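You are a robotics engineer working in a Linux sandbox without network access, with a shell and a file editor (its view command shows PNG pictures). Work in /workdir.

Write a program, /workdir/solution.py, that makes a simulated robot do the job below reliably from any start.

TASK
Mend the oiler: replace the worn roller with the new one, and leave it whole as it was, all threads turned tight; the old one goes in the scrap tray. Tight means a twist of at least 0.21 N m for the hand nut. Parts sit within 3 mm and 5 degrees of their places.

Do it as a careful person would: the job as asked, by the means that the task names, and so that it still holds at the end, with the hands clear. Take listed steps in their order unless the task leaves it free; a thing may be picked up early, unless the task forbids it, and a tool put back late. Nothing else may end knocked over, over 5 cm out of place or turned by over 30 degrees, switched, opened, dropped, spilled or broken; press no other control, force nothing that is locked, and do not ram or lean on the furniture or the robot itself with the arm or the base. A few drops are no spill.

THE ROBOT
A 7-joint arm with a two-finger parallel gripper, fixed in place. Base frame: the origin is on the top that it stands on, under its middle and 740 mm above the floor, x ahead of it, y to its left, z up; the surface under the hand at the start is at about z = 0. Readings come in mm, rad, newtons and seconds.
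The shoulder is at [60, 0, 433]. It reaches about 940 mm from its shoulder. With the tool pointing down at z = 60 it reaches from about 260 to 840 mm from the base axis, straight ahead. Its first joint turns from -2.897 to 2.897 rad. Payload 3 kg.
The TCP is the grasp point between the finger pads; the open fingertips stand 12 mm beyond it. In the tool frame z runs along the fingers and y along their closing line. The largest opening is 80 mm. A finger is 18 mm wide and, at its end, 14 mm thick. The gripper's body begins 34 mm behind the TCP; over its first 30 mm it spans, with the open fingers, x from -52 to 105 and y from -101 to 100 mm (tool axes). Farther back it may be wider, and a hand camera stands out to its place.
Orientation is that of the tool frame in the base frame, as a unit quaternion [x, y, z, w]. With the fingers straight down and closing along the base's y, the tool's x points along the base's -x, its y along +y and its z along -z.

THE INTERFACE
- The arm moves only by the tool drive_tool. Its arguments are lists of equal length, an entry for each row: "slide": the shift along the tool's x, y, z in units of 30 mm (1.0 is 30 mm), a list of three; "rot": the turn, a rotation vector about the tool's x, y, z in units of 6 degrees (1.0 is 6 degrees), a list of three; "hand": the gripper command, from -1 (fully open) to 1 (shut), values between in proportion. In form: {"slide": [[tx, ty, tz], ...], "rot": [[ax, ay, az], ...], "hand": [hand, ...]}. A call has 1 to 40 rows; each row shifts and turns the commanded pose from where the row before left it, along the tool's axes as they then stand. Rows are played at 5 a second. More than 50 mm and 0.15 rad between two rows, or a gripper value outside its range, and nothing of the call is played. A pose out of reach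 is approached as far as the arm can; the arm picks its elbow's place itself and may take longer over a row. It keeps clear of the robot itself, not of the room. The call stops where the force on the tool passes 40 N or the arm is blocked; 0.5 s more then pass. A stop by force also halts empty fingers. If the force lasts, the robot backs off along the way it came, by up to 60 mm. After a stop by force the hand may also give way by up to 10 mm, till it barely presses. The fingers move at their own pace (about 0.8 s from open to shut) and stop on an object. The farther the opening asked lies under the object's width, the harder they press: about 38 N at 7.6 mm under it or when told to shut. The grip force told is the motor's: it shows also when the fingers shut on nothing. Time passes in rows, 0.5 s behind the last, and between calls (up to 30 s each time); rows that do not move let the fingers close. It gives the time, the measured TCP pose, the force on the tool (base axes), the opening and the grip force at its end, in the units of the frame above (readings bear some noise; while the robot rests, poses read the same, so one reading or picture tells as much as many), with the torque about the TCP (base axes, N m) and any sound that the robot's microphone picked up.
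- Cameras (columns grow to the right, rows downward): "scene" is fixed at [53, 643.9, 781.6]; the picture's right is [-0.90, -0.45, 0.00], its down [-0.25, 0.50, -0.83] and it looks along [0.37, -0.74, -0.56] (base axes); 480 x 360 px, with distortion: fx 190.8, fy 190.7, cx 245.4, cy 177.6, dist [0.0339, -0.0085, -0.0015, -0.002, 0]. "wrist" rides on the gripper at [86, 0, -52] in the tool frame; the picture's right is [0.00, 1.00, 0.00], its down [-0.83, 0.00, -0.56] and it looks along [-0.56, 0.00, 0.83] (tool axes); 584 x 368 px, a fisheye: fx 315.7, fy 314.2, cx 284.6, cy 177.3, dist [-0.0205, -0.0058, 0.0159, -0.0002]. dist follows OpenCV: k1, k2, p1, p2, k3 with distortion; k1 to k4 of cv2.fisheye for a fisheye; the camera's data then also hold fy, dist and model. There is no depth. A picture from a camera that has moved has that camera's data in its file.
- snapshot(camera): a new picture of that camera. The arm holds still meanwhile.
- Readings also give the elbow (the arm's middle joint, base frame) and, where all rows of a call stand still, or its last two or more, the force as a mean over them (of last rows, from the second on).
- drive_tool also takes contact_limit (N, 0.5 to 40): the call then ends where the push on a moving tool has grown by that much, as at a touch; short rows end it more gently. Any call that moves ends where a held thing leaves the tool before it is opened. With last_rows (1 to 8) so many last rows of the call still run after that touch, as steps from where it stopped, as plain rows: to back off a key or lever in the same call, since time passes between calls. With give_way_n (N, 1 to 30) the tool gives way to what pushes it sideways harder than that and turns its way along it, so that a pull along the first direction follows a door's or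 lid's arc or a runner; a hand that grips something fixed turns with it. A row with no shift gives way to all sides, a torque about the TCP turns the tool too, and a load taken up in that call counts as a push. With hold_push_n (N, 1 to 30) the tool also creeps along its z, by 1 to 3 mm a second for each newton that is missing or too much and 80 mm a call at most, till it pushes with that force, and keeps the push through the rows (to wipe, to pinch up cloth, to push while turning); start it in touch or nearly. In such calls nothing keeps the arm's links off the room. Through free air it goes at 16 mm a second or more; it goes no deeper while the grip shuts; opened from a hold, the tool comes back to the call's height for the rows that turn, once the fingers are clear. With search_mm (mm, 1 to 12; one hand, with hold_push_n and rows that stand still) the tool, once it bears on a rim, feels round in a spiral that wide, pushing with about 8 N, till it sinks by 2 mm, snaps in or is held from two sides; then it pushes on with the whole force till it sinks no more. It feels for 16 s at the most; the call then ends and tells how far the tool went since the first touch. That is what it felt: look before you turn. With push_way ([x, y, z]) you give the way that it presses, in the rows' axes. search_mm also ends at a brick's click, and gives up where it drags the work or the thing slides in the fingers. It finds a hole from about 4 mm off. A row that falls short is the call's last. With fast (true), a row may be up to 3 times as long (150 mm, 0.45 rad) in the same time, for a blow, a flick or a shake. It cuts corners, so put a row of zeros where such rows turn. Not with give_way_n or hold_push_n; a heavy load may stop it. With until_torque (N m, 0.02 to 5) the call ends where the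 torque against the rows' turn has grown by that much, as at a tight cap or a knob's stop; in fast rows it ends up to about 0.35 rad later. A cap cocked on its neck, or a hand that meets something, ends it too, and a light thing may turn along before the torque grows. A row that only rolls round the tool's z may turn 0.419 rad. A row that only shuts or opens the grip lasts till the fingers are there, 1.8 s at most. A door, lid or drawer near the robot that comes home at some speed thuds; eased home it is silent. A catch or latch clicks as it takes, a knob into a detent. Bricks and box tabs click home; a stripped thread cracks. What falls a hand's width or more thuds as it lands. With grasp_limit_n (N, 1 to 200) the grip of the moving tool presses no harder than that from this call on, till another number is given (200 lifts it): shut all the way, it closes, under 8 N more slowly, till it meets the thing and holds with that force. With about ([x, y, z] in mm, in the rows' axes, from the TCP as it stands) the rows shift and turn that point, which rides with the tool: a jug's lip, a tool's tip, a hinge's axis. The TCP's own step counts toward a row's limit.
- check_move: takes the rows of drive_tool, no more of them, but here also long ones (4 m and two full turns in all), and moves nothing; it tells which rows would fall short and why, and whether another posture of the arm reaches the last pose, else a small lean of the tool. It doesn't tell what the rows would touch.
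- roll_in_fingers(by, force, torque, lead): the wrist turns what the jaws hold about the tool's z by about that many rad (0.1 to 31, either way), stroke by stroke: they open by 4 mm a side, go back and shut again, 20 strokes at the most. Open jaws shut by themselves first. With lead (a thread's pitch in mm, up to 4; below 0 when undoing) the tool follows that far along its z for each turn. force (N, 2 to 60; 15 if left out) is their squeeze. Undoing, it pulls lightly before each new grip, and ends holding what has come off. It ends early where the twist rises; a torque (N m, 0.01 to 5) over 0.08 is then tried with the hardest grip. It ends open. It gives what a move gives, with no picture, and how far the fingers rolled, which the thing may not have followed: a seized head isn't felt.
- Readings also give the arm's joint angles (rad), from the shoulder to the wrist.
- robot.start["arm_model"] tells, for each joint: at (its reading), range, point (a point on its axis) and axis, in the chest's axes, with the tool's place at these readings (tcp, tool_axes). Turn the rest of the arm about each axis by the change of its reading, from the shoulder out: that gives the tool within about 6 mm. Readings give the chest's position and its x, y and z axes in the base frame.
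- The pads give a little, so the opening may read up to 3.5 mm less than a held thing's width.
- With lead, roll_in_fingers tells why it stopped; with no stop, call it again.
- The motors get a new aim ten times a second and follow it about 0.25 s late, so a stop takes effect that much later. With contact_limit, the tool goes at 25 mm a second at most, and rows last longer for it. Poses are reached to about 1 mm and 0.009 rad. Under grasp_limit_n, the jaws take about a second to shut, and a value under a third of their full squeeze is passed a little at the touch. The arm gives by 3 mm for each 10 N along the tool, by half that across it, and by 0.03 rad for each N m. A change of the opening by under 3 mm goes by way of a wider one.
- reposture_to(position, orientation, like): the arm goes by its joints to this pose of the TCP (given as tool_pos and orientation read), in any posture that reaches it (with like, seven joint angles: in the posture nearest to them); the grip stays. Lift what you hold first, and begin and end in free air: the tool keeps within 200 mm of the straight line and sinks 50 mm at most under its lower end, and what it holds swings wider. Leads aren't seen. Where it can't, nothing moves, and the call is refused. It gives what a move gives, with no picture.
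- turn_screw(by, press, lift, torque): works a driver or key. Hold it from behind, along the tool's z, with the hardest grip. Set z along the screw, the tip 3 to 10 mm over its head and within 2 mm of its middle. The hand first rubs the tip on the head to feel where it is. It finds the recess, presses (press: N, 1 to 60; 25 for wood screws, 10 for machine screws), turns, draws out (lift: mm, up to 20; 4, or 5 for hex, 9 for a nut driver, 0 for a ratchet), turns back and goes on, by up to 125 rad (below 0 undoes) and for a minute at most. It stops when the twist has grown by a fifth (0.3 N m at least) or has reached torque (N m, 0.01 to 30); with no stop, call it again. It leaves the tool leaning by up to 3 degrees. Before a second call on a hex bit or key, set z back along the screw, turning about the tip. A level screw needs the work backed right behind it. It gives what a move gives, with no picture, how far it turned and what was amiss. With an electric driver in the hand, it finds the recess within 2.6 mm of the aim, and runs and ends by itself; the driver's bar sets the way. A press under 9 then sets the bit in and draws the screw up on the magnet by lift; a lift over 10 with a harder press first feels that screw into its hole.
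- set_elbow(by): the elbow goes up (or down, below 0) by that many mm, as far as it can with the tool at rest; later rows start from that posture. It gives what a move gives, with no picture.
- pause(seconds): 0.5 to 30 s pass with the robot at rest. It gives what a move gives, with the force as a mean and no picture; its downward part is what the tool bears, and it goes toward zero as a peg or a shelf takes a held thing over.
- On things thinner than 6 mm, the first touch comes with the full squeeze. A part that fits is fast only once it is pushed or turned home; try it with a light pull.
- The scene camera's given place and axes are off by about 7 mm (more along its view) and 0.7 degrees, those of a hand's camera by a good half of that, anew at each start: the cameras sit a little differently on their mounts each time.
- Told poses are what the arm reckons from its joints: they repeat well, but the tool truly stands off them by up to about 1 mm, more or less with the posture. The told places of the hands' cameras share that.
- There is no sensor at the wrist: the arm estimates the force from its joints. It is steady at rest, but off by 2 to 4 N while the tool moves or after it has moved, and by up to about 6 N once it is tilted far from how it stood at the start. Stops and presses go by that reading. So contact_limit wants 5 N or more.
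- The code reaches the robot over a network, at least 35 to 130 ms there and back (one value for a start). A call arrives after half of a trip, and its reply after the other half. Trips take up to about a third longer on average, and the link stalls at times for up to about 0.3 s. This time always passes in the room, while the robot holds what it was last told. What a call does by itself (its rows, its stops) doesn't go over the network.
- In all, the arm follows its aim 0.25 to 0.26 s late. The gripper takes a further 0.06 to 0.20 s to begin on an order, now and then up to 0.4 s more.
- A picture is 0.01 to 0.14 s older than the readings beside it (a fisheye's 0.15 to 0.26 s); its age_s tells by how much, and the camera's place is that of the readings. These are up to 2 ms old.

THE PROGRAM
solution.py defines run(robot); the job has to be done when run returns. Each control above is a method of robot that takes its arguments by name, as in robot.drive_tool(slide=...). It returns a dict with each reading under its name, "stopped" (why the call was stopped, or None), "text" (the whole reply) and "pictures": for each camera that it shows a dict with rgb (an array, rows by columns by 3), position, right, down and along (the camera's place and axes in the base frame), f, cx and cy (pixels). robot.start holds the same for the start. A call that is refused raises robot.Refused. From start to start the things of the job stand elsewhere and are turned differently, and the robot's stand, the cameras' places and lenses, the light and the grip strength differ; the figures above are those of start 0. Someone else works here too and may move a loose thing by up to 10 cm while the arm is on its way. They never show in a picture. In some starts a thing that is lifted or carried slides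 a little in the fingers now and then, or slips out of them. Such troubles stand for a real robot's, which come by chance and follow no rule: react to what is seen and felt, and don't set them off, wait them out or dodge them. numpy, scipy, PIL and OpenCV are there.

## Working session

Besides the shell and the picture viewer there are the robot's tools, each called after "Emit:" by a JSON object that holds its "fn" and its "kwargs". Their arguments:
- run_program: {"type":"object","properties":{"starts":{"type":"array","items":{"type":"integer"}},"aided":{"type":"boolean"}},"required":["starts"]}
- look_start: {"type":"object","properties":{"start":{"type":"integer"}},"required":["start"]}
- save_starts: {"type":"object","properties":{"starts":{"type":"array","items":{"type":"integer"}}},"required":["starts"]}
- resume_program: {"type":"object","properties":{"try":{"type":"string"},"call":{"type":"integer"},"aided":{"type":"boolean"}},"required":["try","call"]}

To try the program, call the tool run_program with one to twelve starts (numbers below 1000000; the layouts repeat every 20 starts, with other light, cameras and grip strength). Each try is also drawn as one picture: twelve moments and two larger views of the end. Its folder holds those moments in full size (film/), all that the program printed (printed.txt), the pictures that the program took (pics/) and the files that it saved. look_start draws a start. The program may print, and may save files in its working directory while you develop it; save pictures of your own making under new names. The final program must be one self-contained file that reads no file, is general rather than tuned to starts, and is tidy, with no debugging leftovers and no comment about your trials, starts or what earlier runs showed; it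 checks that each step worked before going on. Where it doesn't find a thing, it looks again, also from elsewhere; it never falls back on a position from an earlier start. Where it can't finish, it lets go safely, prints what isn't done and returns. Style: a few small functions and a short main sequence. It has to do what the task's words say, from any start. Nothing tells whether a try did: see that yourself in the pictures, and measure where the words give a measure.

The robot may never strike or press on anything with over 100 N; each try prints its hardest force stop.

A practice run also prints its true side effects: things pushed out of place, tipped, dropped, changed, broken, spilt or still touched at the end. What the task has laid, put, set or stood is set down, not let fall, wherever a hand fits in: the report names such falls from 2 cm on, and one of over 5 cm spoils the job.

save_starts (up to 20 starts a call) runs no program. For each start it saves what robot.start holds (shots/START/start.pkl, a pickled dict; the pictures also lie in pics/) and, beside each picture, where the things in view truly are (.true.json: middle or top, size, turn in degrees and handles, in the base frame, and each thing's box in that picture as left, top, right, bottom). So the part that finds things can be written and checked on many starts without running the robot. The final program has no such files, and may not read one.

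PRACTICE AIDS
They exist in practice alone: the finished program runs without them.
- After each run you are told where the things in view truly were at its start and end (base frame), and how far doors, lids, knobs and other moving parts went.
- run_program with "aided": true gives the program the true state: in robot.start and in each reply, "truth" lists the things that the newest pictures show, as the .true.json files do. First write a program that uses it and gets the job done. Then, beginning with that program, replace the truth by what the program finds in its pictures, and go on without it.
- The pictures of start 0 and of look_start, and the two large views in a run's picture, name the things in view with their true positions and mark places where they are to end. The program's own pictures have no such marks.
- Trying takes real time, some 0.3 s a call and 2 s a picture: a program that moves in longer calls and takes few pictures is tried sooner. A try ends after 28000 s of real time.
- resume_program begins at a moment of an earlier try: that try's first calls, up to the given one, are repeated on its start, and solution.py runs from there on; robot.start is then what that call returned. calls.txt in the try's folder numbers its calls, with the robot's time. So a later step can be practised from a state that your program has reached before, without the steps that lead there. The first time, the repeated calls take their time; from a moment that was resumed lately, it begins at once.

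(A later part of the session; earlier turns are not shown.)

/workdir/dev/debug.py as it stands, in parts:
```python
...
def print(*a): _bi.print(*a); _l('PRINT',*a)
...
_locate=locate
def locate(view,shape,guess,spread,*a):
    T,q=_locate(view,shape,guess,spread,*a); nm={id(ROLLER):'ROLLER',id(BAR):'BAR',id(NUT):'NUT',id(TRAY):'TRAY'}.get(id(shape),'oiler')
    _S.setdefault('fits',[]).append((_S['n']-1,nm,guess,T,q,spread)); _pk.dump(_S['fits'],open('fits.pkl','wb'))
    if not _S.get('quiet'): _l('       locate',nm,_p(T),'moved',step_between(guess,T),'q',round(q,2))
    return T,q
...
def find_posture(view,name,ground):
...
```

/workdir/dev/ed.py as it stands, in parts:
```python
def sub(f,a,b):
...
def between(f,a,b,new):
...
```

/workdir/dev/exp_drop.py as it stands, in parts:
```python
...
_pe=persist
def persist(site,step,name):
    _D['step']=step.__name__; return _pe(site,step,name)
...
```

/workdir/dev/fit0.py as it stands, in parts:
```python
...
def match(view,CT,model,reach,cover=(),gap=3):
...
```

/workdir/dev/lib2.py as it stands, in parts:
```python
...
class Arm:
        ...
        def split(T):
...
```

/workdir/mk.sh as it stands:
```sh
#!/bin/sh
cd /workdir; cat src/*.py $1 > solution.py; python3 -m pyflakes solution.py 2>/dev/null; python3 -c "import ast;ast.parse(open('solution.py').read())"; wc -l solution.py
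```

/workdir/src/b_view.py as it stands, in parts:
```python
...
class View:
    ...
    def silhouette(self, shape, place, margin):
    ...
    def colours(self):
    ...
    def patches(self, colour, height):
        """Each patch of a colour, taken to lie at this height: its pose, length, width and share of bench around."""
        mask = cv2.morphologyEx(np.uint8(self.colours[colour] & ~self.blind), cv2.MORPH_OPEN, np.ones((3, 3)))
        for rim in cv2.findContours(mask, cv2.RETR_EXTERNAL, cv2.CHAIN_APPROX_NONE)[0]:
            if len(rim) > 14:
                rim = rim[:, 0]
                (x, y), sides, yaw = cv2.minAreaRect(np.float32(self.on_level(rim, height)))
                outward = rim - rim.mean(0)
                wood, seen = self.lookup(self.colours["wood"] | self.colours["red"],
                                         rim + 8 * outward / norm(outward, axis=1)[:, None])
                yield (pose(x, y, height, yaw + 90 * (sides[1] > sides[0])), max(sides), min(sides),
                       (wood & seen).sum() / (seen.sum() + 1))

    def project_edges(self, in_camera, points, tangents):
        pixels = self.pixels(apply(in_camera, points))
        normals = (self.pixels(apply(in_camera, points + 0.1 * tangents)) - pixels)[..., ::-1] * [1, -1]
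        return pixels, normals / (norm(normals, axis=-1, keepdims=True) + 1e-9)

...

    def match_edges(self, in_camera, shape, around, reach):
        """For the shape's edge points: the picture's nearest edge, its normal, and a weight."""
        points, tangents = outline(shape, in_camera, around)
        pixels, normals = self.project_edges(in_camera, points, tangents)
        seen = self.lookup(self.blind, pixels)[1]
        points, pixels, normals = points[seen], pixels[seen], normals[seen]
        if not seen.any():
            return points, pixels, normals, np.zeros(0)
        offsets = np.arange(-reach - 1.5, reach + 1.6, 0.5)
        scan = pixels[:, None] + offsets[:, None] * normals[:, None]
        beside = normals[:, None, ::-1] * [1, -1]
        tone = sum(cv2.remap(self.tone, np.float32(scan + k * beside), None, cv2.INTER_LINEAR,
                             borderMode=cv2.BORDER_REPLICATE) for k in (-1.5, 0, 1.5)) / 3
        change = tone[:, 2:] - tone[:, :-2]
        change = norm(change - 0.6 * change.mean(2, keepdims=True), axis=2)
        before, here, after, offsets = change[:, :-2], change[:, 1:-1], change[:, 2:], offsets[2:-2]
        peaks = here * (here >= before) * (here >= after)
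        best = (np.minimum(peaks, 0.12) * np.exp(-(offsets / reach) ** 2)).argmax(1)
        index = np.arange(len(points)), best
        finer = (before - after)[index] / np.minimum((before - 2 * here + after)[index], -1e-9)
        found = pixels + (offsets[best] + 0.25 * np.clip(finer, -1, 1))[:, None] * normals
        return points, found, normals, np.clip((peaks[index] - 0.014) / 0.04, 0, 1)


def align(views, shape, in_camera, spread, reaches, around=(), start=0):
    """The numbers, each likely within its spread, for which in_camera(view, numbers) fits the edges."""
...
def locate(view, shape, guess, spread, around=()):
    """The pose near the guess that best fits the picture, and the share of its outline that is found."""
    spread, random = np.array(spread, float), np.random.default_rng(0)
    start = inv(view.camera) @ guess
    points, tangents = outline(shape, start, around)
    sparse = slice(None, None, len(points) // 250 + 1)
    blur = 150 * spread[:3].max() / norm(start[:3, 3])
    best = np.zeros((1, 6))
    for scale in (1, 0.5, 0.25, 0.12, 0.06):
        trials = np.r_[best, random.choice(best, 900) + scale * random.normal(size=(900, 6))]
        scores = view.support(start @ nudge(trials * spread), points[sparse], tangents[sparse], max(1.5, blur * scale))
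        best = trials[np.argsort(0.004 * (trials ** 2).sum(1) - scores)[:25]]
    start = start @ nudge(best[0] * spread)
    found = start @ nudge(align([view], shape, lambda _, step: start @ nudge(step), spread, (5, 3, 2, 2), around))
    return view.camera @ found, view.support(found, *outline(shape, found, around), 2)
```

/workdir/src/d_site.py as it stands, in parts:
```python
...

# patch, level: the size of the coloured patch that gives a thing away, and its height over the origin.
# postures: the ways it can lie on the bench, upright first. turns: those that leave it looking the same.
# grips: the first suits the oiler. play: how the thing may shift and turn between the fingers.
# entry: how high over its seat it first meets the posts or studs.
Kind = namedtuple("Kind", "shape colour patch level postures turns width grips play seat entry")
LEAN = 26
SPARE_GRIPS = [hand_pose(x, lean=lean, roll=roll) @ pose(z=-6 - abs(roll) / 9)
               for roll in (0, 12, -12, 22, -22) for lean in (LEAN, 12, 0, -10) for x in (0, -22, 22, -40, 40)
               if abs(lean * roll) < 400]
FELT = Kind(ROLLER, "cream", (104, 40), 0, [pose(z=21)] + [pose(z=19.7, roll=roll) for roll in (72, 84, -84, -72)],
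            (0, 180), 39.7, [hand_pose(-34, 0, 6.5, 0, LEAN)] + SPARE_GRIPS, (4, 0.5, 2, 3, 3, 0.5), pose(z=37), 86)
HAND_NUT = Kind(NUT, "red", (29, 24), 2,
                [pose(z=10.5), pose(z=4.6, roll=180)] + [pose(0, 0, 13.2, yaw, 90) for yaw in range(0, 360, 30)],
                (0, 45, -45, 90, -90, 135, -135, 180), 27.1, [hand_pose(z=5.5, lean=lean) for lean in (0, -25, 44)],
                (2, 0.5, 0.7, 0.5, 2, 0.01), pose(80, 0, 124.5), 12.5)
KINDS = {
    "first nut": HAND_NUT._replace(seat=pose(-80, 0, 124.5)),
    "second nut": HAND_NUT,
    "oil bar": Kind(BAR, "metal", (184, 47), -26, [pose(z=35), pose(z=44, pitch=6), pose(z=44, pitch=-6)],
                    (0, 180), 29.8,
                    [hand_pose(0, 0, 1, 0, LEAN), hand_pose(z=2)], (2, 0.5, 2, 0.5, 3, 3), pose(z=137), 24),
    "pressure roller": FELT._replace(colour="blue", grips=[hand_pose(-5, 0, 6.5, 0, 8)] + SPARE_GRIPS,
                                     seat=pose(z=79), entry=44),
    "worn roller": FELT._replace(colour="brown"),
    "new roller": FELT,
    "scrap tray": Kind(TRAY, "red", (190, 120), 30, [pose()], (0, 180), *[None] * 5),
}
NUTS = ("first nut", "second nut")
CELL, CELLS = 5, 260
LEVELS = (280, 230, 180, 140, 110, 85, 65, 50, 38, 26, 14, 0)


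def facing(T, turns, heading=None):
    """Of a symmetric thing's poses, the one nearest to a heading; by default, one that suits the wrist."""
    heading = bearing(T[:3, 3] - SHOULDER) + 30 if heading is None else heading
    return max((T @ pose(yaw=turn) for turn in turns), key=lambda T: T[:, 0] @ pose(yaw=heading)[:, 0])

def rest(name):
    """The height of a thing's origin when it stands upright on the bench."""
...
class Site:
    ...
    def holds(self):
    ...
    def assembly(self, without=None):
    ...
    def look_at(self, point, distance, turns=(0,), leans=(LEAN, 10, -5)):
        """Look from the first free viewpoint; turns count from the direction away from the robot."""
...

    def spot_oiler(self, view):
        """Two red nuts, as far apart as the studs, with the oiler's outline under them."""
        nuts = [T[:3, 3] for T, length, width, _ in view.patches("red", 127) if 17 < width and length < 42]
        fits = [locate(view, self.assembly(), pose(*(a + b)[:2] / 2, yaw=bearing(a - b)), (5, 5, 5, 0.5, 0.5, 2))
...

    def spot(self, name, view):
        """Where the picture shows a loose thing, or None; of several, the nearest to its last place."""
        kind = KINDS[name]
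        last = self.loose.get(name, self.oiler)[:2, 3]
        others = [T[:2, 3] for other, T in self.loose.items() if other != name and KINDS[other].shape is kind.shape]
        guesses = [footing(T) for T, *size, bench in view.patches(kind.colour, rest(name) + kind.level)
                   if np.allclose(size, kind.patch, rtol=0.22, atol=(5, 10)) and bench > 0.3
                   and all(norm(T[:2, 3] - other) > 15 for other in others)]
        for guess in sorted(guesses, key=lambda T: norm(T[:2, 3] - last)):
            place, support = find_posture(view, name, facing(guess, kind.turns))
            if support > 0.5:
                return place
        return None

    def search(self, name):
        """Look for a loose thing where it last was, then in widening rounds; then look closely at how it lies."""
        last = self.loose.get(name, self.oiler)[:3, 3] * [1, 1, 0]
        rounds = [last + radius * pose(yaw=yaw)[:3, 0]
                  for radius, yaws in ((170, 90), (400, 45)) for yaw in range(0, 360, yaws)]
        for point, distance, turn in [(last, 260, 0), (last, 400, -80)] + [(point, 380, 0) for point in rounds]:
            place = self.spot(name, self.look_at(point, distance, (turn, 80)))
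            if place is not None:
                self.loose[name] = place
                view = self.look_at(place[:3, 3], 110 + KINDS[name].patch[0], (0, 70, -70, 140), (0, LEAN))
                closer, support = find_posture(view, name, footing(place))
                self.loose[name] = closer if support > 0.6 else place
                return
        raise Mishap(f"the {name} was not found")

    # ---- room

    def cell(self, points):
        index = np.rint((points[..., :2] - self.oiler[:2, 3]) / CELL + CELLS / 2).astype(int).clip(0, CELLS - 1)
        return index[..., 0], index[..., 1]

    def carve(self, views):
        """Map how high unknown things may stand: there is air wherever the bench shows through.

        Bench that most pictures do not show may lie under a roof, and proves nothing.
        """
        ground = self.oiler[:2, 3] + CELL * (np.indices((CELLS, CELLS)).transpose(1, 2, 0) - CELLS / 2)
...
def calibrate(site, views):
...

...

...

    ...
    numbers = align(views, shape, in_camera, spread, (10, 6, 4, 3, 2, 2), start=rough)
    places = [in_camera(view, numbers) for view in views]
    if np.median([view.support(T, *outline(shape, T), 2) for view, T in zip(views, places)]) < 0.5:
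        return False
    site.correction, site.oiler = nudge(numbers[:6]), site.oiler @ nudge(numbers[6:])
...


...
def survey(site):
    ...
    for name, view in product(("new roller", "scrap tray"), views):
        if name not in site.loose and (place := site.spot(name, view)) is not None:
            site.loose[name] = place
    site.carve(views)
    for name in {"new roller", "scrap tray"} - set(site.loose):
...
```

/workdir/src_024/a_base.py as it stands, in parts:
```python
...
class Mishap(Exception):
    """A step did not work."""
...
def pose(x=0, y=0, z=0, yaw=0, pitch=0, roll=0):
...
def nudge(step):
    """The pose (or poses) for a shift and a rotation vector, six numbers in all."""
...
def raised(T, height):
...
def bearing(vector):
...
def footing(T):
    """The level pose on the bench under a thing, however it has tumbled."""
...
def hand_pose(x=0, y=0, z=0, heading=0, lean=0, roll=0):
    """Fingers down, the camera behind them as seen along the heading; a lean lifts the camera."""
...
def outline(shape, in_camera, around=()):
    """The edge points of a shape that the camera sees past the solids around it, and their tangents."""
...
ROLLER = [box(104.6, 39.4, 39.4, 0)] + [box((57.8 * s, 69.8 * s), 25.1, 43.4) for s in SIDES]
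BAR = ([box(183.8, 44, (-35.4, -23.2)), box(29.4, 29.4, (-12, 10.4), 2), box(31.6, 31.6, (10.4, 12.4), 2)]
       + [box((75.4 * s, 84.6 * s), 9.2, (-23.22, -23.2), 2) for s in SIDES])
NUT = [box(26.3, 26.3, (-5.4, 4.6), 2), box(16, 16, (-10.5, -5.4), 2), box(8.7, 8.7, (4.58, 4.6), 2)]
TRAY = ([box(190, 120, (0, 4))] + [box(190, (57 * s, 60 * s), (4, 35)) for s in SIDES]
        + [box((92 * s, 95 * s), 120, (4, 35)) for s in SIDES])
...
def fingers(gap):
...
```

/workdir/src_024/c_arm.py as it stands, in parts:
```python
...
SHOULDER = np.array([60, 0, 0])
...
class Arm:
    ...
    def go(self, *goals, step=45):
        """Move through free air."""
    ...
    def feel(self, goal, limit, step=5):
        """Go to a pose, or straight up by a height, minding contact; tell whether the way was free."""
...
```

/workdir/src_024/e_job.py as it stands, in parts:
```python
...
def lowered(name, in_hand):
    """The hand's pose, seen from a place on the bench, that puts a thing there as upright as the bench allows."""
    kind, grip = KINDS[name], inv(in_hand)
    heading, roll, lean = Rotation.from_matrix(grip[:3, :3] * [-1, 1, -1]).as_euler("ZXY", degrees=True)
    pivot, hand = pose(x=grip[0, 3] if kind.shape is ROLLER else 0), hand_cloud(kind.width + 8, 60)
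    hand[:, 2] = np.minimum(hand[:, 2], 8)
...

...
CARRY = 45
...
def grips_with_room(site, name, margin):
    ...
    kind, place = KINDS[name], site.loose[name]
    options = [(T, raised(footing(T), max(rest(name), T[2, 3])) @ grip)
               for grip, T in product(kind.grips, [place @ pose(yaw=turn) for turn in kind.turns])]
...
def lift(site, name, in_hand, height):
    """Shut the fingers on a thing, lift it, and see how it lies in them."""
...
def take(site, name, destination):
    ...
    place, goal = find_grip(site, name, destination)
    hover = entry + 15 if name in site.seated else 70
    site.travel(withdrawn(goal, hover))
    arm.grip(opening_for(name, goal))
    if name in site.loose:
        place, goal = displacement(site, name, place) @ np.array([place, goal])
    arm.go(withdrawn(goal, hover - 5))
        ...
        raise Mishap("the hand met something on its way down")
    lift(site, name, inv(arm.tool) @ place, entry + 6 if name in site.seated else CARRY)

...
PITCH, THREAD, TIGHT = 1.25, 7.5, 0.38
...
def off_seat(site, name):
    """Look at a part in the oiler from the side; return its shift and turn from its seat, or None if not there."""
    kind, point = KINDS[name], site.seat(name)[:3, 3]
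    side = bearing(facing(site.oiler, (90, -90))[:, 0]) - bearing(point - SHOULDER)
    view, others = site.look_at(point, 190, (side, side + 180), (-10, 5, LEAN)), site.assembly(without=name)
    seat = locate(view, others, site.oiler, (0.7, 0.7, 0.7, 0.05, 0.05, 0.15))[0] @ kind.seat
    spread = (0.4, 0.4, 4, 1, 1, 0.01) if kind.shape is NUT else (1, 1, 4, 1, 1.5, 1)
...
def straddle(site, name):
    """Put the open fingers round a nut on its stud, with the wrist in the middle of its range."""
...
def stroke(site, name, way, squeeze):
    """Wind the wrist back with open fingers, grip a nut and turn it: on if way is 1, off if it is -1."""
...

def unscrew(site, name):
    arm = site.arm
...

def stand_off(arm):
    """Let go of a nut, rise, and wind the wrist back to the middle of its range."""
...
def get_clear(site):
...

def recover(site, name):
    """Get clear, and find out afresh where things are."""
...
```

```bash
cd /workdir && sed -n 340,446p runs/026_start69/log.txt | grep -v "check:" | sed 's/stopped in row \([0-9]*\): the force on the tool changed by.*q37/CONTACT@\1 q37/; s/  */ /g' | cut -c1-230
```

```text
 474.9 #282 drive n9 [362.4, 158.8, 278.5] F [1.5, -0.7, -2.0] Tz -0.03 gap 30.0 0.0 q37 0.209 -1.11 
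 PIC 40
 476.5 #284 drive n4 [362.4, 158.2, 420.0] F [-0.7, -0.7, -2.1] Tz 0.12 gap 30.0 0.0 q37 0.161 -1.058 
 478.6 #285 repos n0 [440.7239067419678, 199.87322690929207, 419.99999999999994] [-0.2393695529054957, 0.9709285334883424, 1.4657157838952414e-17, 5.945222603686661e-17] [np.float64(0.48343295024021216), 0, 0, 2, 0, 1.1, 0] [441.0
 481.5 #287 drive n11 [260.3, 229.2, 278.4] F [0.6, 0.3, 0.4] Tz 0.27 gap 30.0 0.1 q37 0.73 -0.147 
 PIC 41
 483.1 #289 drive n4 [259.6, 229.0, 419.6] F [0.6, -1.7, -1.8] Tz 0.15 gap 30.0 0.0 q37 0.524 -0.115 
 484.9 #290 repos n0 [342.5561215688491, 324.1327477500071, 419.99999999999994] [-0.4140608291891182, 0.9102492129802805, 2.5353913455937626e-17, 5.573668925513489e-17] [np.float64(0.8538215745514653), 0, 0, 2, 0, 1.1, 0] [343.2, 
 488.6 #292 drive n15 [236.1, 350.8, 278.5] F [-0.3, -1.2, -2.4] Tz 0.25 gap 30.0 0.2 q37 0.632 1.272 [ 0.5 -0.2 0.6 2.8 0.1 0.6 1.3] 
 PIC 42
 491.7 #295 drive n11 [346.1, 393.7, 311.8] F [0.8, 0.9, -1.5] Tz 0.14 gap 30.0 0.0 q37 0.525 1.679 
 PIC 43
 498.4 #298 drive n19 [371.7, 294.9, 165.6] F [1.2, -1.9, -1.3] Tz 0.07 gap 30.0 0.1 q37 0.354 0.148 [ 0.4 0.3 0.4 2.5 -0.2 0.5 0.1] 
 PIC 44
 POSTURE pressure roller [395.67 317.13 19.52 104.55 0.21 77.32] 0.89 truth [([395.0, 317.0, 20.0], -75.0, 98)]
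 502.6 #301 drive n6 [370.1, 294.6, 139.1] F [-1.0, 0.2, -1.1] Tz 0.17 gap 30.0 0.0 q37 0.237 0.283 
 PIC 45
 POSTURE pressure roller [396.37 317.65 18.08 105.27 -0.57 83.63] 0.91 truth [([395.0, 317.0, 20.0], -75.0, 98)]
 508.1 #304 drive n14 [372.1, 288.9, 99.0] F [0.0, -0.5, -0.4] Tz 0.08 gap 30.0 0.1 q37 -0.093 1.091 [ 0.8 0.5 -0.1 2.4 -2.3 0.1 1.1] 
 509.2 #305 drive n1 [372.0, 289.0, 99.0] F [-0.1, -0.4, -0.5] Tz 0.06 gap 50.0 0.1 q37 -0.093 1.091 
 PIC 46
 locate ROLLER [395.41 317.35 19.07 104.63 -0.2 80.19] moved [-0.03 1.09 -0.89 -3.44 -0.57 -0.45] q 0.84
 510.7 #307 drive n2 [373.1, 288.9, 94.1] F [0.7, -0.4, 0.0] Tz 0.08 gap 50.0 0.1 q37 -0.084 1.101 
 514.9 #308 drive n18 10 [397.9, 295.3, 29.4] F [1.0, -2.0, 0.2] Tz 0.16 gap 50.0 0.1 q37 -0.009 1.183 [ 0.7 0.7 -0. 2.2 -2.4 0.2 1.2] 
 516.4 #309 drive n1 [397.9, 295.3, 29.5] F [0.6, -2.5, 0.0] Tz 0.25 gap 39.0 36.8 q37 -0.009 1.183 
 519.5 #310 drive n13 20 [398.1, 295.3, 73.9] F [0.8, 0.3, -5.7] Tz 0.28 gap 39.0 37.4 q37 -0.091 1.122 [ 0.7 0.6 -0.1 2.3 -2.3 0.1 1.1] 
 PIC 47
 locate ROLLER [396.24 317.69 63.69 105.83 -0.58 83.26] moved [ 0.16 0.96 0.75 -0.16 1.24 -0. ] q 0.71
 INHAND pressure roller [ 15.36 0.23 -7.44 105.06 5.86 -5.94] oil [ -83.28 -150.3 64.24 15.55 -0.6 83.26] truth [([396.0, 317.0, 64.0], -75.0, 97)]
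== park [] real 1155
 529.5 #314 drive n31 [492.6, -0.6, 74.5] F [-1.0, -0.4, -7.4] Tz -0.02 gap 38.9 37.5 q37 0.993 -2.775 [-1.1 1.2 1. 2. -0.9 1.3 -2.8] 
 PIC 48
 locate ROLLER [ 466.47 -3.49 77.62 -166.12 -32.59 85.1 ] moved [ 1.58 -0.84 0.13 -2.27 -0.63 -0.37] q 0.74
 INHAND pressure roller [ 16.83 0.35 -8.47 102.74 5.85 -6.62] oil [-404.8 -218.99 78.03 103.62 -32.6 85.08] truth [([468.0, -3.0, 77.0], 13.0, 94)]
 531.0 #316 drive n2 [490.4, -0.6, 69.3] F [-1.3, -0.9, -6.0] Tz 0.18 gap 38.9 37.3 q37 0.983 -2.758 
 533.0 #317 drive n12 8 [491.0, -1.3, 45.7] F [-1.0, -1.2, -5.4] Tz 0.14 gap 39.0 37.3 CONTACT@7 q37 0.939 -2.765 
!! MISHAP in park : something lies in the way
PRINT The pressure roller: something lies in the way.
== recover ['pressure roller'] real 1183
 539.4 #318 drive n29 25 [490.8, -1.4, 175.5] F [1.1, -1.5, -7.7] Tz 0.14 gap 38.9 36.7 q37 1.178 -2.759 [-1.2 1. 1.2 2.1 -0.7 1.4 -2.8] 
== park [] real 1193
 545.2 #321 drive n19 [505.4, 18.4, 74.9] F [1.9, -1.4, -6.9] Tz 0.32 gap 38.9 36.6 q37 0.757 -1.621 [-1.2 1.1 0.8 2.4 -0.8 0.1 -1.6] 
 PIC 49
 locate ROLLER [503.55 44.84 77.88 102.38 -32.64 85.33] moved [-0.03 -0.4 0.47 -0.01 -0.09 -0.37] q 0.72
 INHAND pressure roller [ 16.74 -0.02 -8.96 102.7 6.11 -6.96] oil [-356.65 -256.3 78.3 12.1 -32.66 85.33] truth [([504.0, 43.0, 77.0], -79.0, 93)]
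 546.9 #323 drive n2 [504.9, 18.7, 70.0] F [2.7, -2.1, -6.8] Tz 0.47 gap 38.9 36.9 q37 0.742 -1.621 
 548.8 #324 drive n12 8 [505.4, 18.6, 45.8] F [1.8, -1.7, -4.3] Tz 0.31 gap 39.0 37.1 CONTACT@7 q37 0.688 -1.634 
!! MISHAP in park : something lies in the way
PRINT The pressure roller: something lies in the way.
== recover ['pressure roller'] real 1213
 555.2 #325 drive n29 25 [504.4, 18.4, 175.1] F [4.1, -2.2, -7.0] Tz 0.41 gap 38.9 36.6 q37 1.073 -1.571 [-1.5 0.9 1.1 2.6 -0.7 0.2 -1.6] 
== park [] real 1223
 560.7 #328 drive n18 [470.6, 18.5, 75.2] F [0.0, -0.3, -5.7] Tz 0.25 gap 38.9 37.1 q37 0.99 -2.721 [-1.1 1.2 1. 2.1 -0.9 1.2 -2.7] 
 PIC 50
 locate ROLLER [ 444.21 16.3 77.84 -168.02 -31.85 85.01] moved [-0.13 -0.23 -0.55 -0.08 -0.08 -0.7 ] q 0.74
 INHAND pressure roller [ 16.59 0.57 -9.05 102.59 6.69 -7.53] oil [-384.9 -196.83 78.26 101.72 -31.85 84.98] truth [([446.0, 17.0, 77.0], 11.0, 94)]
 562.3 #330 drive n2 [470.6, 19.5, 70.0] F [0.0, -0.4, -5.9] Tz 0.2 gap 38.9 37.3 q37 0.986 -2.723 
 564.3 #331 drive n12 8 [469.9, 19.9, 45.7] F [-1.6, 0.8, -5.0] Tz 0.11 gap 39.0 36.8 CONTACT@7 q37 0.939 -2.728 
!! MISHAP in park : something lies in the way
PRINT The pressure roller: something lies in the way.
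== recover ['pressure roller'] real 1250
 570.7 #332 drive n29 25 [470.7, 19.9, 174.8] F [-1.2, -2.4, -7.0] Tz -0.12 gap 39.0 37.1 q37 1.194 -2.726 [-1.2 1. 1.2 2.2 -0.7 1.4 -2.7] 
== park [] real 1262
 576.1 #335 drive n18 [545.2, 18.5, 76.2] F [1.6, -2.1, -7.0] Tz 0.28 gap 39.0 37.0 q37 0.799 -1.639 [-1.2 1.1 0.8 2.3 -0.7 0.1 -1.6] 
 PIC 51
 locate ROLLER [543.22 45.24 78.37 102.19 -31.74 85.86] moved [-0.03 -0.6 0.47 0.63 -0.2 -0.17] q 0.72
 INHAND pressure roller [ 16.46 0.25 -9.73 103.19 6.67 -7.88] oil [-356.44 -295.97 78.79 11.91 -31.76 85.87] truth [([543.0, 43.0, 78.0], -79.0, 93)]
 577.7 #337 drive n2 [545.1, 17.8, 70.0] F [1.1, -2.0, -5.9] Tz 0.3 gap 39.0 37.0 q37 0.785 -1.641 
 579.7 #338 drive n12 8 [545.4, 18.3, 45.2] F [2.4, -1.4, -4.4] Tz 0.47 gap 39.0 37.0 CONTACT@7 q37 0.737 -1.653 
!! MISHAP in park : something lies in the way
PRINT The pressure roller: something lies in the way.
== recover ['pressure roller'] real 1288
 586.1 #339 drive n29 25 [544.5, 17.7, 175.0] F [3.1, -0.4, -6.4] Tz 0.25 gap 39.0 36.9 q37 1.066 -1.587 [-1.4 1. 1.1 2.5 -0.6 0.3 -1.6] 
== park [] real 1301
 596.0 #342 drive n40 [478.0, 518.9, 340.5] F [2.1, -2.4, -5.7] Tz 0.31 gap 39.0 37.1 q37 -0.634 0.99 [ 1.5 0.4 -0.6 2. -0.6 0.4 1. ] 
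 601.0 #343 drive n22 [323.1, 683.2, 75.0] F [0.9, -1.8, -3.8] Tz 0.21 gap 38.9 36.8 q37 -0.422 1.524 [ 1.6 1.2 -0.4 1.2 -0.3 0.9 1.5] 
 PIC 52
 locate ROLLER [349.6 683.64 78.55 9.93 -30.88 85.43] moved [ 0.26 1.23 1.12 -0.9 -1.12 -1.2 ] q 0.64
 locate ROLLER [349.85 683.64 77.74 9.9 -30.05 85.76] moved [ 0.04 0.41 1.1 -0.59 -1.09 -2.02] q 0.64
 locate ROLLER [348.48 683.73 80.91 11.08 -42.95 84.81] moved [-1.37 -0.16 1.94 -1.21 -3.36 1.16] q 0.45
 locate ROLLER [348.52 683.48 74.28 10.22 -26.16 85.82] moved [-0.7 1.94 -0.05 -0.45 1.73 3.85] q 0.72
 INHAND pressure roller [ 16.87 -1.13 -8.84 102.14 7. -9.67] oil [ 282.87 -105.42 79.24 -80.36 -30.87 85.46] truth [([348.0, 684.0, 74.0], -171.0, 94)]
 605.6 #345 drive n12 [305.6, 599.2, 74.3] F [-0.1, 2.4, -0.2] Tz 0.29 gap 38.9 37.2 q37 0.154 1.096 
 607.5 #346 drive n40 8 [303.1, 597.3, 71.7] F [-1.2, 0.6, -7.4] Tz 0.17 gap 39.0 36.8 CONTACT@4 q37 0.155 1.105 [0.9 1.4 0.2 0.8 0.4 1.6 1.1] 
!! MISHAP in park : something lies in the way
PRINT The pressure roller: something lies in the way.
== recover ['pressure roller'] real 1344
 612.8 #347 drive n24 25 [303.8, 596.8, 175.4] F [-1.0, -0.5, -5.6] Tz 0.21 gap 39.0 36.8 q37 0.171 1.138 [0.9 1.1 0.2 1. 0.4 1.7 1.1] 
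== park [] real 1354
 620.7 #350 drive n29 [251.0, 716.8, 71.1] F [1.5, -1.4, -4.9] Tz 0.24 gap 39.0 36.4 q37 -0.113 -0.442 [ 1.5 1.1 -0.1 1.4 -1.3 0.8 -0.4] 
 PIC 53
 locate ROLLER [242.23 725.55 45.89 160.2 46.85 76.44] moved [ 1.91 0.57 -2.43 0.26 4.54 -0.15] q 0.35
 locate ROLLER [247.45 724.07 50.28 160.44 46.68 75.97] moved [-4.98 -0.43 -1.74 -0.38 4.67 0.09] q 0.35
 locate ROLLER [244.62 724.72 49.08 164.23 34.06 77.53] moved [-4.18 -2.71 -1.18 -0.69 2.51 3.28] q 0.73
 INHAND pressure roller [ 15.03 0.65 -7.17 101.76 -1.3 3.86] oil [324.47 -0.63 49.8 73.94 34.05 77.5 ] truth [([243.0, 724.0, 52.0], -16.0, 101)]
 625.0 #352 drive n13 [276.2, 718.4, 66.5] F [0.7, -0.4, -6.2] Tz 0.1 gap 39.0 37.2 q37 0.969 -2.203 [ 0.7 1.6 1. 0.9 -0.4 1.1 -2.2] 
 626.4 #353 drive n11 8 [275.8, 718.6, 56.1] F [-1.1, -0.5, -5.7] Tz 0.17 gap 39.0 37.0 CONTACT@4 q37 0.888 -2.244 
!! MISHAP in park : something lies in the way
PRINT The pressure roller: something lies in the way.
== recover ['pressure roller'] real 1388
 632.4 #354 drive n27 25 [276.0, 718.5, 174.7] F [-0.3, -1.1, -6.9] Tz 0.06 gap 39.0 37.2 q37 0.942 -2.138 [ 0.6 1.3 0.9 1.1 -0.3 1.1 -2.1] 
== park [] real 1397
 636.8 #357 drive n29 [279.0, 713.9, 75.5] F [-0.9, -1.2, -1.1] Tz 0.15 gap 0.0 17.9 stopped in row 13: the held thing left the tool; the commanded pose is now the measured on q37 0.628 -1.363 [ 0.7 1.2 0.6 1.6 -0.2 0. -1.4] 
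!! MISHAP in park : the arm was stopped on its way
PRINT The pressure roller: the arm was stopped on its way.
!! MISHAP in persist : the pressure roller could not be dealt with
 638.0 #358 drive n1 [280.2, 713.1, 75.1] F [0.1, -2.4, -2.4] Tz 0.2 gap 15.0 0.2 q37 0.627 -1.363 
```

```bash
cd /workdir/dev && cat ed.py; cat > t32.py <<'EOF'
import glob,re,ast,numpy as np
lo=[]
for f in sorted(glob.glob('/workdir/runs/0[12][0-9]_*/log.txt')):
    if f<'/workdir/runs/019': continue
    Ls=[l for l in open(f) if 'POSTURE' in l or 'PIC' in l or '==' in l or 'PRINT' in l]
    for i,l in enumerate(Ls):
        if 'POSTURE' in l and i>=2 and 'PIC' in Ls[i-1] and 'POSTURE' in Ls[i-2]:
            m=re.match(r'\s*POSTURE (.*?) \[(.*?)\] (\S+) truth (.*)',l); p=np.array(m[2].split(),float); q=float(m[3])
            m0=re.match(r'\s*POSTURE (.*?) \[(.*?)\] (\S+) truth (.*)',Ls[i-2])
            if float(m0[3])<=.5 or m0[1]!=m[1]: continue
            tr=[t for t in ast.literal_eval(m[4]) if t[0]]
            d=min([np.linalg.norm(p[:3]-t[0]) for t in tr],default=-1)
            if m[1]=='scrap tray': d=min([np.linalg.norm(p[:2]-t[0][:2]) for t in tr],default=-1)
            lo.append((q,float(m0[3]),round(d),m[1],f.split('/')[3]))
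print(len(lo))
for x in sorted(lo):
    if x[0]<.68 or x[2]>8: print(x)
EOF
python3 t32.py
```

```text
def sub(f,a,b):
    f='/workdir/src/'+{'a':'a_base','b':'b_view','c':'c_arm','d':'d_site','e':'e_job'}[f]+'.py' if len(f)==1 else f
    s=open(f).read(); assert s.count(a)==1,(f,a,s.count(a)); open(f,'w').write(s.replace(a,b))
def between(f,a,b,new):
    f='/workdir/src/'+{'a':'a_base','b':'b_view','c':'c_arm','d':'d_site','e':'e_job'}[f]+'.py' if len(f)==1 else f
    s=open(f).read(); assert s.count(a)==1,(f,a,s.count(a)); i=s.index(a); j=s.index(b,i+1) if b else len(s); open(f,'w').write(s[:i]+new+s[j:])
237
(0.27, 0.65, 435, 'second nut', '026_start64')
(0.3, 0.52, 419, 'oil bar', '026_start65')
(0.3, 0.56, 43, 'new roller', '026_start76')
(0.33, 0.51, 157, 'new roller', '026_start78')
(0.33, 0.57, 42, 'new roller', '026_start76')
(0.34, 0.52, 150, 'new roller', '026_start78')
(0.34, 0.54, 44, 'new roller', '026_start76')
(0.34, 0.58, 43, 'new roller', '026_start76')
(0.35, 0.57, 42, 'new roller', '026_start76')
(0.35, 0.61, 42, 'new roller', '026_start76')
(0.35, 0.61, 47, 'new roller', '026_start76')
(0.36, 0.56, 44, 'new roller', '026_start76')
(0.36, 0.57, 42, 'new roller', '026_start76')
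(0.36, 0.65, 42, 'new roller', '026_start76')
(0.39, 0.52, 108, 'pressure roller', '026_start81')
(0.39, 0.62, 326, 'new roller', '026_start78')
(0.4, 0.58, 42, 'new roller', '026_start76')
(0.4, 0.58, 44, 'new roller', '026_start76')
(0.41, 0.54, 43, 'new roller', '026_start76')
(0.42, 0.58, 123, 'new roller', '026_start78')
(0.43, 0.59, 121, 'new roller', '026_start78')
(0.44, 0.6, 325, 'new roller', '026_start78')
(0.46, 0.62, 212, 'first nut', '026_start66')
(0.48, 0.69, 4, 'scrap tray', '026_start65')
(0.49, 0.7, 4, 'scrap tray', '026_start65')
(0.52, 0.52, 462, 'worn roller', '026_start74')
(0.52, 0.62, 1141, 'worn roller', '026_start74')
(0.52, 0.7, 598, 'second nut', '026_start64')
(0.56, 0.54, 172, 'new roller', '026_start76')
(0.63, 0.69, 3, 'scrap tray', '025_start70')
```

```bash
cd /workdir/dev && grep -n -B1 "POSTURE scrap" ../runs/026_start65/log.txt | cut -c1-120 | head -12;  grep -n -B1 "POSTURE scrap" ../runs/025_start70/log.txt | cut -c1-120
```

```text
36-   POSTURE new roller [381.59  72.2   21.05  90.32  -0.17   0.  ] 0.78 truth [([383.0, 73.0, 21.0], -90.0, 0)]
37:   POSTURE scrap tray [ 749.39 -348.63   -0.41  -48.15    0.1    -0.15] 0.76 truth [(None, -48.0, None), ([750.0, -34
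--
311-       PIC 41
312:   POSTURE scrap tray [ 748.88 -346.8    -0.75  -47.88   -0.19   -0.14] 0.74 truth [(None, -48.0, None), ([750.0, -3
--
314-       PIC 42
315:   POSTURE scrap tray [ 749.6  -347.28   -0.7   -47.85   -0.23    0.17] 0.74 truth [(None, -48.0, None), ([750.0, -3
--
373-       INHAND worn roller [-58.66  -0.24   4.49 -76.89  10.54   8.9 ] oil [ 72.36 152.54 267.81  30.95  -3.17 -77.25
374:   POSTURE scrap tray [ 752.54 -345.95   -0.35  -47.86    0.07    0.01] 0.69 truth [(None, -48.0, None), ([750.0, -3
--
24-   POSTURE new roller [339.61 710.17  20.73 120.27   0.11   0.02] 0.86 truth [([341.0, 709.0, 21.0], 120.0, 0)]
25:   POSTURE scrap tray [339.72 124.58  -0.04  88.16  -0.03  -0.04] 0.61 truth [(None, -93.0, None), ([335.0, 125.0, 18
--
213-       PIC 20
214:   POSTURE scrap tray [335.65 127.47  -0.59  87.47  -0.09   0.04] 0.69 truth [(None, -93.0, None), ([335.0, 125.0, 1
--
216-       PIC 21
217:   POSTURE scrap tray [337.22 126.72  -0.37  86.05  -0.15  -0.2 ] 0.63 truth [(None, -93.0, None), ([335.0, 125.0, 1
```

```bash
cd /workdir && cp -r src src_026 && cd dev && cat > p1.py <<'EOF'
from ed import *
sub('b',"rim + 8 * outward / norm(outward, axis=1)[:, None])","rim + 8 * outward / norm(outward, axis=1)[:, None].clip(1))")
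sub('b','''    def project_edges(''','''    def share_of(self, colour, shape, place):
        """How much of a shape's silhouette has this colour."""
        inside = self.silhouette(shape, place, 0) & ~self.blind
        return (inside & self.colours[colour]).sum() / (inside.sum() + 1)

    def project_edges(''')
between('d','# patch, level','NUTS = (','''# patch, level: the size of the coloured patch that gives a thing away, and its height over the origin.
# postures: the ways it can lie on the bench, upright first. perches: ways it can come to lie on the oiler.
# turns: those that leave it looking the same. grips: the first suits the oiler.
# play: how it may shift and turn in the fingers. entry: how high over its seat it first meets the posts or studs.
Kind = namedtuple("Kind", "shape colour patch level postures turns perches width grips play seat entry",
                  defaults=[None] * 6)
LEAN = 26
SPARE_GRIPS = [hand_pose(x, lean=lean, roll=roll) @ pose(z=-6 - abs(roll) / 9)
               for roll in (0, 12, -12, 22, -22) for lean in (LEAN, 12, 0, -10) for x in (0, -22, 22, -40, 40)
               if abs(lean * roll) < 400]
FELT = Kind(ROLLER, "cream", patch=(104, 40), level=0, turns=(0, 180),
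            postures=[pose(z=21)] + [pose(z=19.7, roll=roll) for roll in (72, 84, -84, -72)],
            perches=[pose(z=z, pitch=pitch) for z in (55, 85, 115) for pitch in (0, 20, -20)],
            width=39.7, grips=[hand_pose(-34, 0, 6.5, 0, LEAN)] + SPARE_GRIPS, play=(4, 0.5, 2, 3, 3, 0.5),
            seat=pose(z=37), entry=86)
HAND_NUT = Kind(NUT, "red", patch=(29, 24), level=2, turns=(0, 45, -45, 90, -90, 135, -135, 180),
                postures=[pose(z=10.5), pose(z=4.6, roll=180)] + [pose(0, 0, 13.2, 30 * k, 90) for k in range(12)],
                perches=[pose(x, 0, 125) for x in range(-90, 91, 15)],
                width=27.1, grips=[hand_pose(z=5.5, lean=lean) for lean in (0, -25, 44)],
                play=(2, 0.5, 0.7, 0.5, 2, 0.01), seat=pose(80, 0, 124.5), entry=12.5)
OIL_BAR = Kind(BAR, "metal", patch=(184, 47), level=-26, turns=(0, 180),
               postures=[pose(z=35), pose(z=44, pitch=6), pose(z=44, pitch=-6)],
               perches=[pose(x, 0, 155, pitch=pitch) for x in (0, 15, -15) for pitch in (0, 8, -8)],
               width=29.8, grips=[hand_pose(0, 0, 1, 0, LEAN), hand_pose(z=2)], play=(2, 0.5, 2, 0.5, 3, 3),
               seat=pose(z=137), entry=24)
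KINDS = {
    "first nut": HAND_NUT._replace(seat=pose(-80, 0, 124.5)),
    "second nut": HAND_NUT,
    "oil bar": OIL_BAR,
    "pressure roller": FELT._replace(colour="blue", grips=[hand_pose(-5, 0, 6.5, 0, 8)] + SPARE_GRIPS,
                                     seat=pose(z=79), entry=44),
    "worn roller": FELT._replace(colour="brown"),
    "new roller": FELT,
    "scrap tray": Kind(TRAY, "red", patch=(190, 120), level=30, turns=(0, 180), postures=[pose()]),
}
''')
sub('d','''    def spot_oiler(''','''    def look_across(self, point, distance, leans):
        """Look at a point of the oiler from one of its long sides."""
        side = bearing(facing(self.oiler, (90, -90))[:, 0]) - bearing(point - SHOULDER)
        return self.look_at(point, distance, (side, side + 180), leans)

    def spot_oiler(''')
between('d','    def spot(self, name, view):','    # ---- room','''    def spot(self, name, view):
        """The pose on the bench in which the picture best shows a loose thing, and its support."""
        kind = KINDS[name]
        others = [T[:2, 3] for other, T in self.loose.items() if other != name and KINDS[other].shape is kind.shape]
        fits = [find_posture(view, name, facing(footing(T), kind.turns))
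                for T, *size, bench in view.patches(kind.colour, rest(name) + kind.level)
                if np.allclose(size, kind.patch, rtol=0.22, atol=(5, 10)) and bench > 0.3
                and all(norm(T[:2, 3] - other) > 15 for other in others)]
        return max(fits, key=lambda fit: fit[1], default=(None, 0))

    def search(self, name):
        """Look for a loose thing where it last was, then in widening rounds; then look closely at how it lies."""
        last = self.loose.get(name, self.oiler)[:3, 3] * [1, 1, 0]
        rounds = [last + radius * pose(yaw=yaw)[:3, 0]
                  for radius, yaws in ((170, 90), (400, 45)) for yaw in range(0, 360, yaws)]
        for point, distance, turn in [(last, 260, 0), (last, 400, -80)] + [(point, 380, 0) for point in rounds]:
            place, support = self.spot(name, self.look_at(point, distance, (turn, 80)))
            if support > 0.5:
                self.loose[name] = place
                view = self.look_at(place[:3, 3], 110 + KINDS[name].patch[0], (0, 70, -70, 140), (0, LEAN))
                closer, close_support = find_posture(view, name, footing(place))
                if close_support > 0.6 or support > 0.68:
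                    self.loose[name] = closer if close_support > 0.6 else place
                    return
        self.loose[name] = pose(*last)
        raise Mishap(f"the {name} was not found")

    def find_perch(self, name):
        """The pose of a part that has fallen onto the oiler and stayed there, or None."""
        kind, top, spread = KINDS[name], raised(self.oiler, 80)[:3, 3], np.array([6, 8, 10, 8, 8, 5])
        views = [self.look_across(top, 330, (LEAN, 10)), self.look_across(top, 230, (-10, 5))]

        def fit(perch):
            T = locate(views[0], kind.shape, self.oiler @ perch, spread)[0]
            T = T @ nudge(align(views, kind.shape, lambda view, step: inv(view.camera) @ T @ nudge(step),
                                spread / 2, (10, 6, 4, 3, 2)))
            return T, min(min(view.shows(kind.shape, T), view.share_of(kind.colour, kind.shape[:1], T))
                          for view in views)

        fits = [(T, support) for T, support in map(fit, kind.perches)
                if support > 0.58 and all(norm((T - self.seat(other))[:3, 3]) > 12 for other in self.seated)]
        return max(fits, key=lambda fit: fit[1], default=[None])[0]

''')
sub('b','''    def match_edges(''','''    def shows(self, shape, place, around=()):
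        """The share of a shape's outline that the picture shows at this place."""
        in_camera = inv(self.camera) @ place
        return self.support(in_camera, *outline(shape, in_camera, around), 2)

    def match_edges(''')
sub('b','''    found = start @ nudge(align([view], shape, lambda _, step: start @ nudge(step), spread, (5, 3, 2, 2), around))
    return view.camera @ found, view.support(found, *outline(shape, found, around), 2)''','''    found = refine([view], shape, view.camera @ start @ nudge(best[0] * spread), spread, (5, 3, 2, 2), around)
    return found, view.shows(shape, found, around)''')
sub('b','''    start = start @ nudge(best[0] * spread)
''','')
sub('b','''def locate(''','''def refine(views, shape, place, spread, reaches, around=()):
    """The pose close to a place that fits the edges of the pictures."""
    return place @ nudge(align(views, shape, lambda view, step: inv(view.camera) @ place @ nudge(step),
                               spread, reaches, around))


def locate(''')
sub('d','''            T = T @ nudge(align(views, kind.shape, lambda view, step: inv(view.camera) @ T @ nudge(step),
                                spread / 2, (10, 6, 4, 3, 2)))
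''','''            T = refine(views, kind.shape, T, spread / 2, (10, 6, 4, 3, 2))
''')
sub('d','''    places = [in_camera(view, numbers) for view in views]
    if np.median([view.support(T, *outline(shape, T), 2) for view, T in zip(views, places)]) < 0.5:
''','''    if np.median([view.shows(shape, view.camera @ in_camera(view, numbers)) for view in views]) < 0.5:
''')
sub('d','''        if name not in site.loose and (place := site.spot(name, view)) is not None:
            site.loose[name] = place
''','''        if name not in site.loose and (sighting := site.spot(name, view))[1] > 0.5:
            site.loose[name] = sighting[0]
''')
# ---- job
sub('e','''    kind, grip = KINDS[name], inv(in_hand)
    heading, roll, lean = Rotation.from_matrix(grip[:3, :3] * [-1, 1, -1]).as_euler("ZXY", degrees=True)
''','''    kind = KINDS[name]
    if kind.shape is ROLLER and in_hand[2, 2] > 0:
        in_hand = in_hand @ pose(roll=180)
    grip = inv(in_hand)
    heading, roll, lean = Rotation.from_matrix(grip[:3, :3] * [-1, 1, -1]).as_euler("ZXY", degrees=True)
''')
sub('e',"raised(footing(T), max(rest(name), T[2, 3])) @ grip)","raised(footing(T), max(rest(name), T[2, 3] + T[2, 0] * grip[0, 3])) @ grip)")
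sub('e','''    hover = entry + 15 if name in site.seated else 70
''','''    in_oiler = name in site.seated or place[2, 3] > rest(name) + 20
    hover = entry + 15 if in_oiler else 70
''')
sub('e','''    if name in site.loose:
        place, goal = displacement''','''    if not in_oiler:
        place, goal = displacement''')
sub('e',"entry + 6 if name in site.seated else CARRY)","entry + 6 if in_oiler else CARRY)")
sub('e','''    kind, point = KINDS[name], site.seat(name)[:3, 3]
    side = bearing(facing(site.oiler, (90, -90))[:, 0]) - bearing(point - SHOULDER)
    view, others = site.look_at(point, 190, (side, side + 180), (-10, 5, LEAN)), site.assembly(without=name)
''','''    kind, others = KINDS[name], site.assembly(without=name)
    view = site.look_across(site.seat(name)[:3, 3], 190, (-10, 5, LEAN))
''')
between('e','def unscrew(','def stand_off','''def comes_up(arm):
    """Give the gripped nut two light pulls; tell whether it follows."""
    start = arm.aim
    arm.grip(0)
    for _ in range(2):
        if arm.feel(4, 8, step=1):
            return True
        arm.go(start)
    return False


def unscrew(site, name):
    straddle(site, name)
    for _ in range(16):
        if site.slack[name] > THREAD + 0.1 and comes_up(site.arm):
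            return lift(site, name, inv(KINDS[name].grips[0]), 18)
        stroke(site, name, -1, 20)
    raise Mishap("it did not come off its stud")


''')
between('e','def recover(','def persist','''def track_down(site, name):
    """Find out whether a part is in its seat, lies somewhere on the oiler, or lies on the bench."""
    last = site.loose.get(name, site.seat(name))
    error = off_seat(site, name) if norm((last - site.seat(name))[:2, 3]) < 25 else None
    site.seated = [other for other in site.seated if other != name]
    if error is not None:
        site.loose.pop(name, None)
        site.seated.append(name)
        site.slack[name] = THREAD + 0.2 if error[2] > THREAD - 1 else max(0, error[2] - 1)
    elif norm((last - site.oiler)[:2, 3]) < 130 and last[2, 3] > 30 and (perch := site.find_perch(name)) is not None:
        site.loose[name] = perch
    else:
        site.search(name)


def recover(site, name):
    """Get clear, and find out afresh where things are."""
    if site.held and not site.holds():
        site.held, site.loose[name] = None, site.arm.tool @ site.in_hand
    get_clear(site)
    if name == "worn roller":
        site.search("scrap tray")
    if not site.held:
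        track_down(site, name)


''')
EOF
python3 p1.py && cd .. && ./mk.sh dev/debug.py
```

```text
1407 solution.py
```

```bash
cd /workdir/dev && sed -n 178,200p ../runs/026_start65/log.txt | grep "PIC\|POST" | cut -c1-140; python3 fits.py 1.4 2 026_start65:16,17
```

```text
       PIC 16
   POSTURE oil bar [ 455.78 -323.35   42.91  -43.89   -6.45   -9.97] 0.39 truth [([454.0, -317.0, 20.0], -45.0, 100)]
       PIC 17
   POSTURE oil bar [ 449.48 -319.34   44.49  -45.75    2.18  -12.94] 0.49 truth [([454.0, -317.0, 20.0], -45.0, 100)]
       PIC 18
   POSTURE oil bar [ 462.87 -318.67   40.38  -39.05    9.68    4.57] 0.49 truth [([454.0, -317.0, 20.0], -45.0, 100)]
       PIC 19
   POSTURE oil bar [ 468.39 -317.72   41.41  -40.83    7.1     3.44] 0.36 truth [([454.0, -317.0, 20.0], -45.0, 100)]
   POSTURE oil bar [382.03  83.37  40.14  88.44  10.32   3.77] 0.35 truth [([454.0, -317.0, 20.0], -45.0, 100)]
       PIC 20
   POSTURE oil bar [377.27  91.52  43.62  87.1   11.33  -6.54] 0.49 truth [([454.0, -317.0, 20.0], -45.0, 100)]
```

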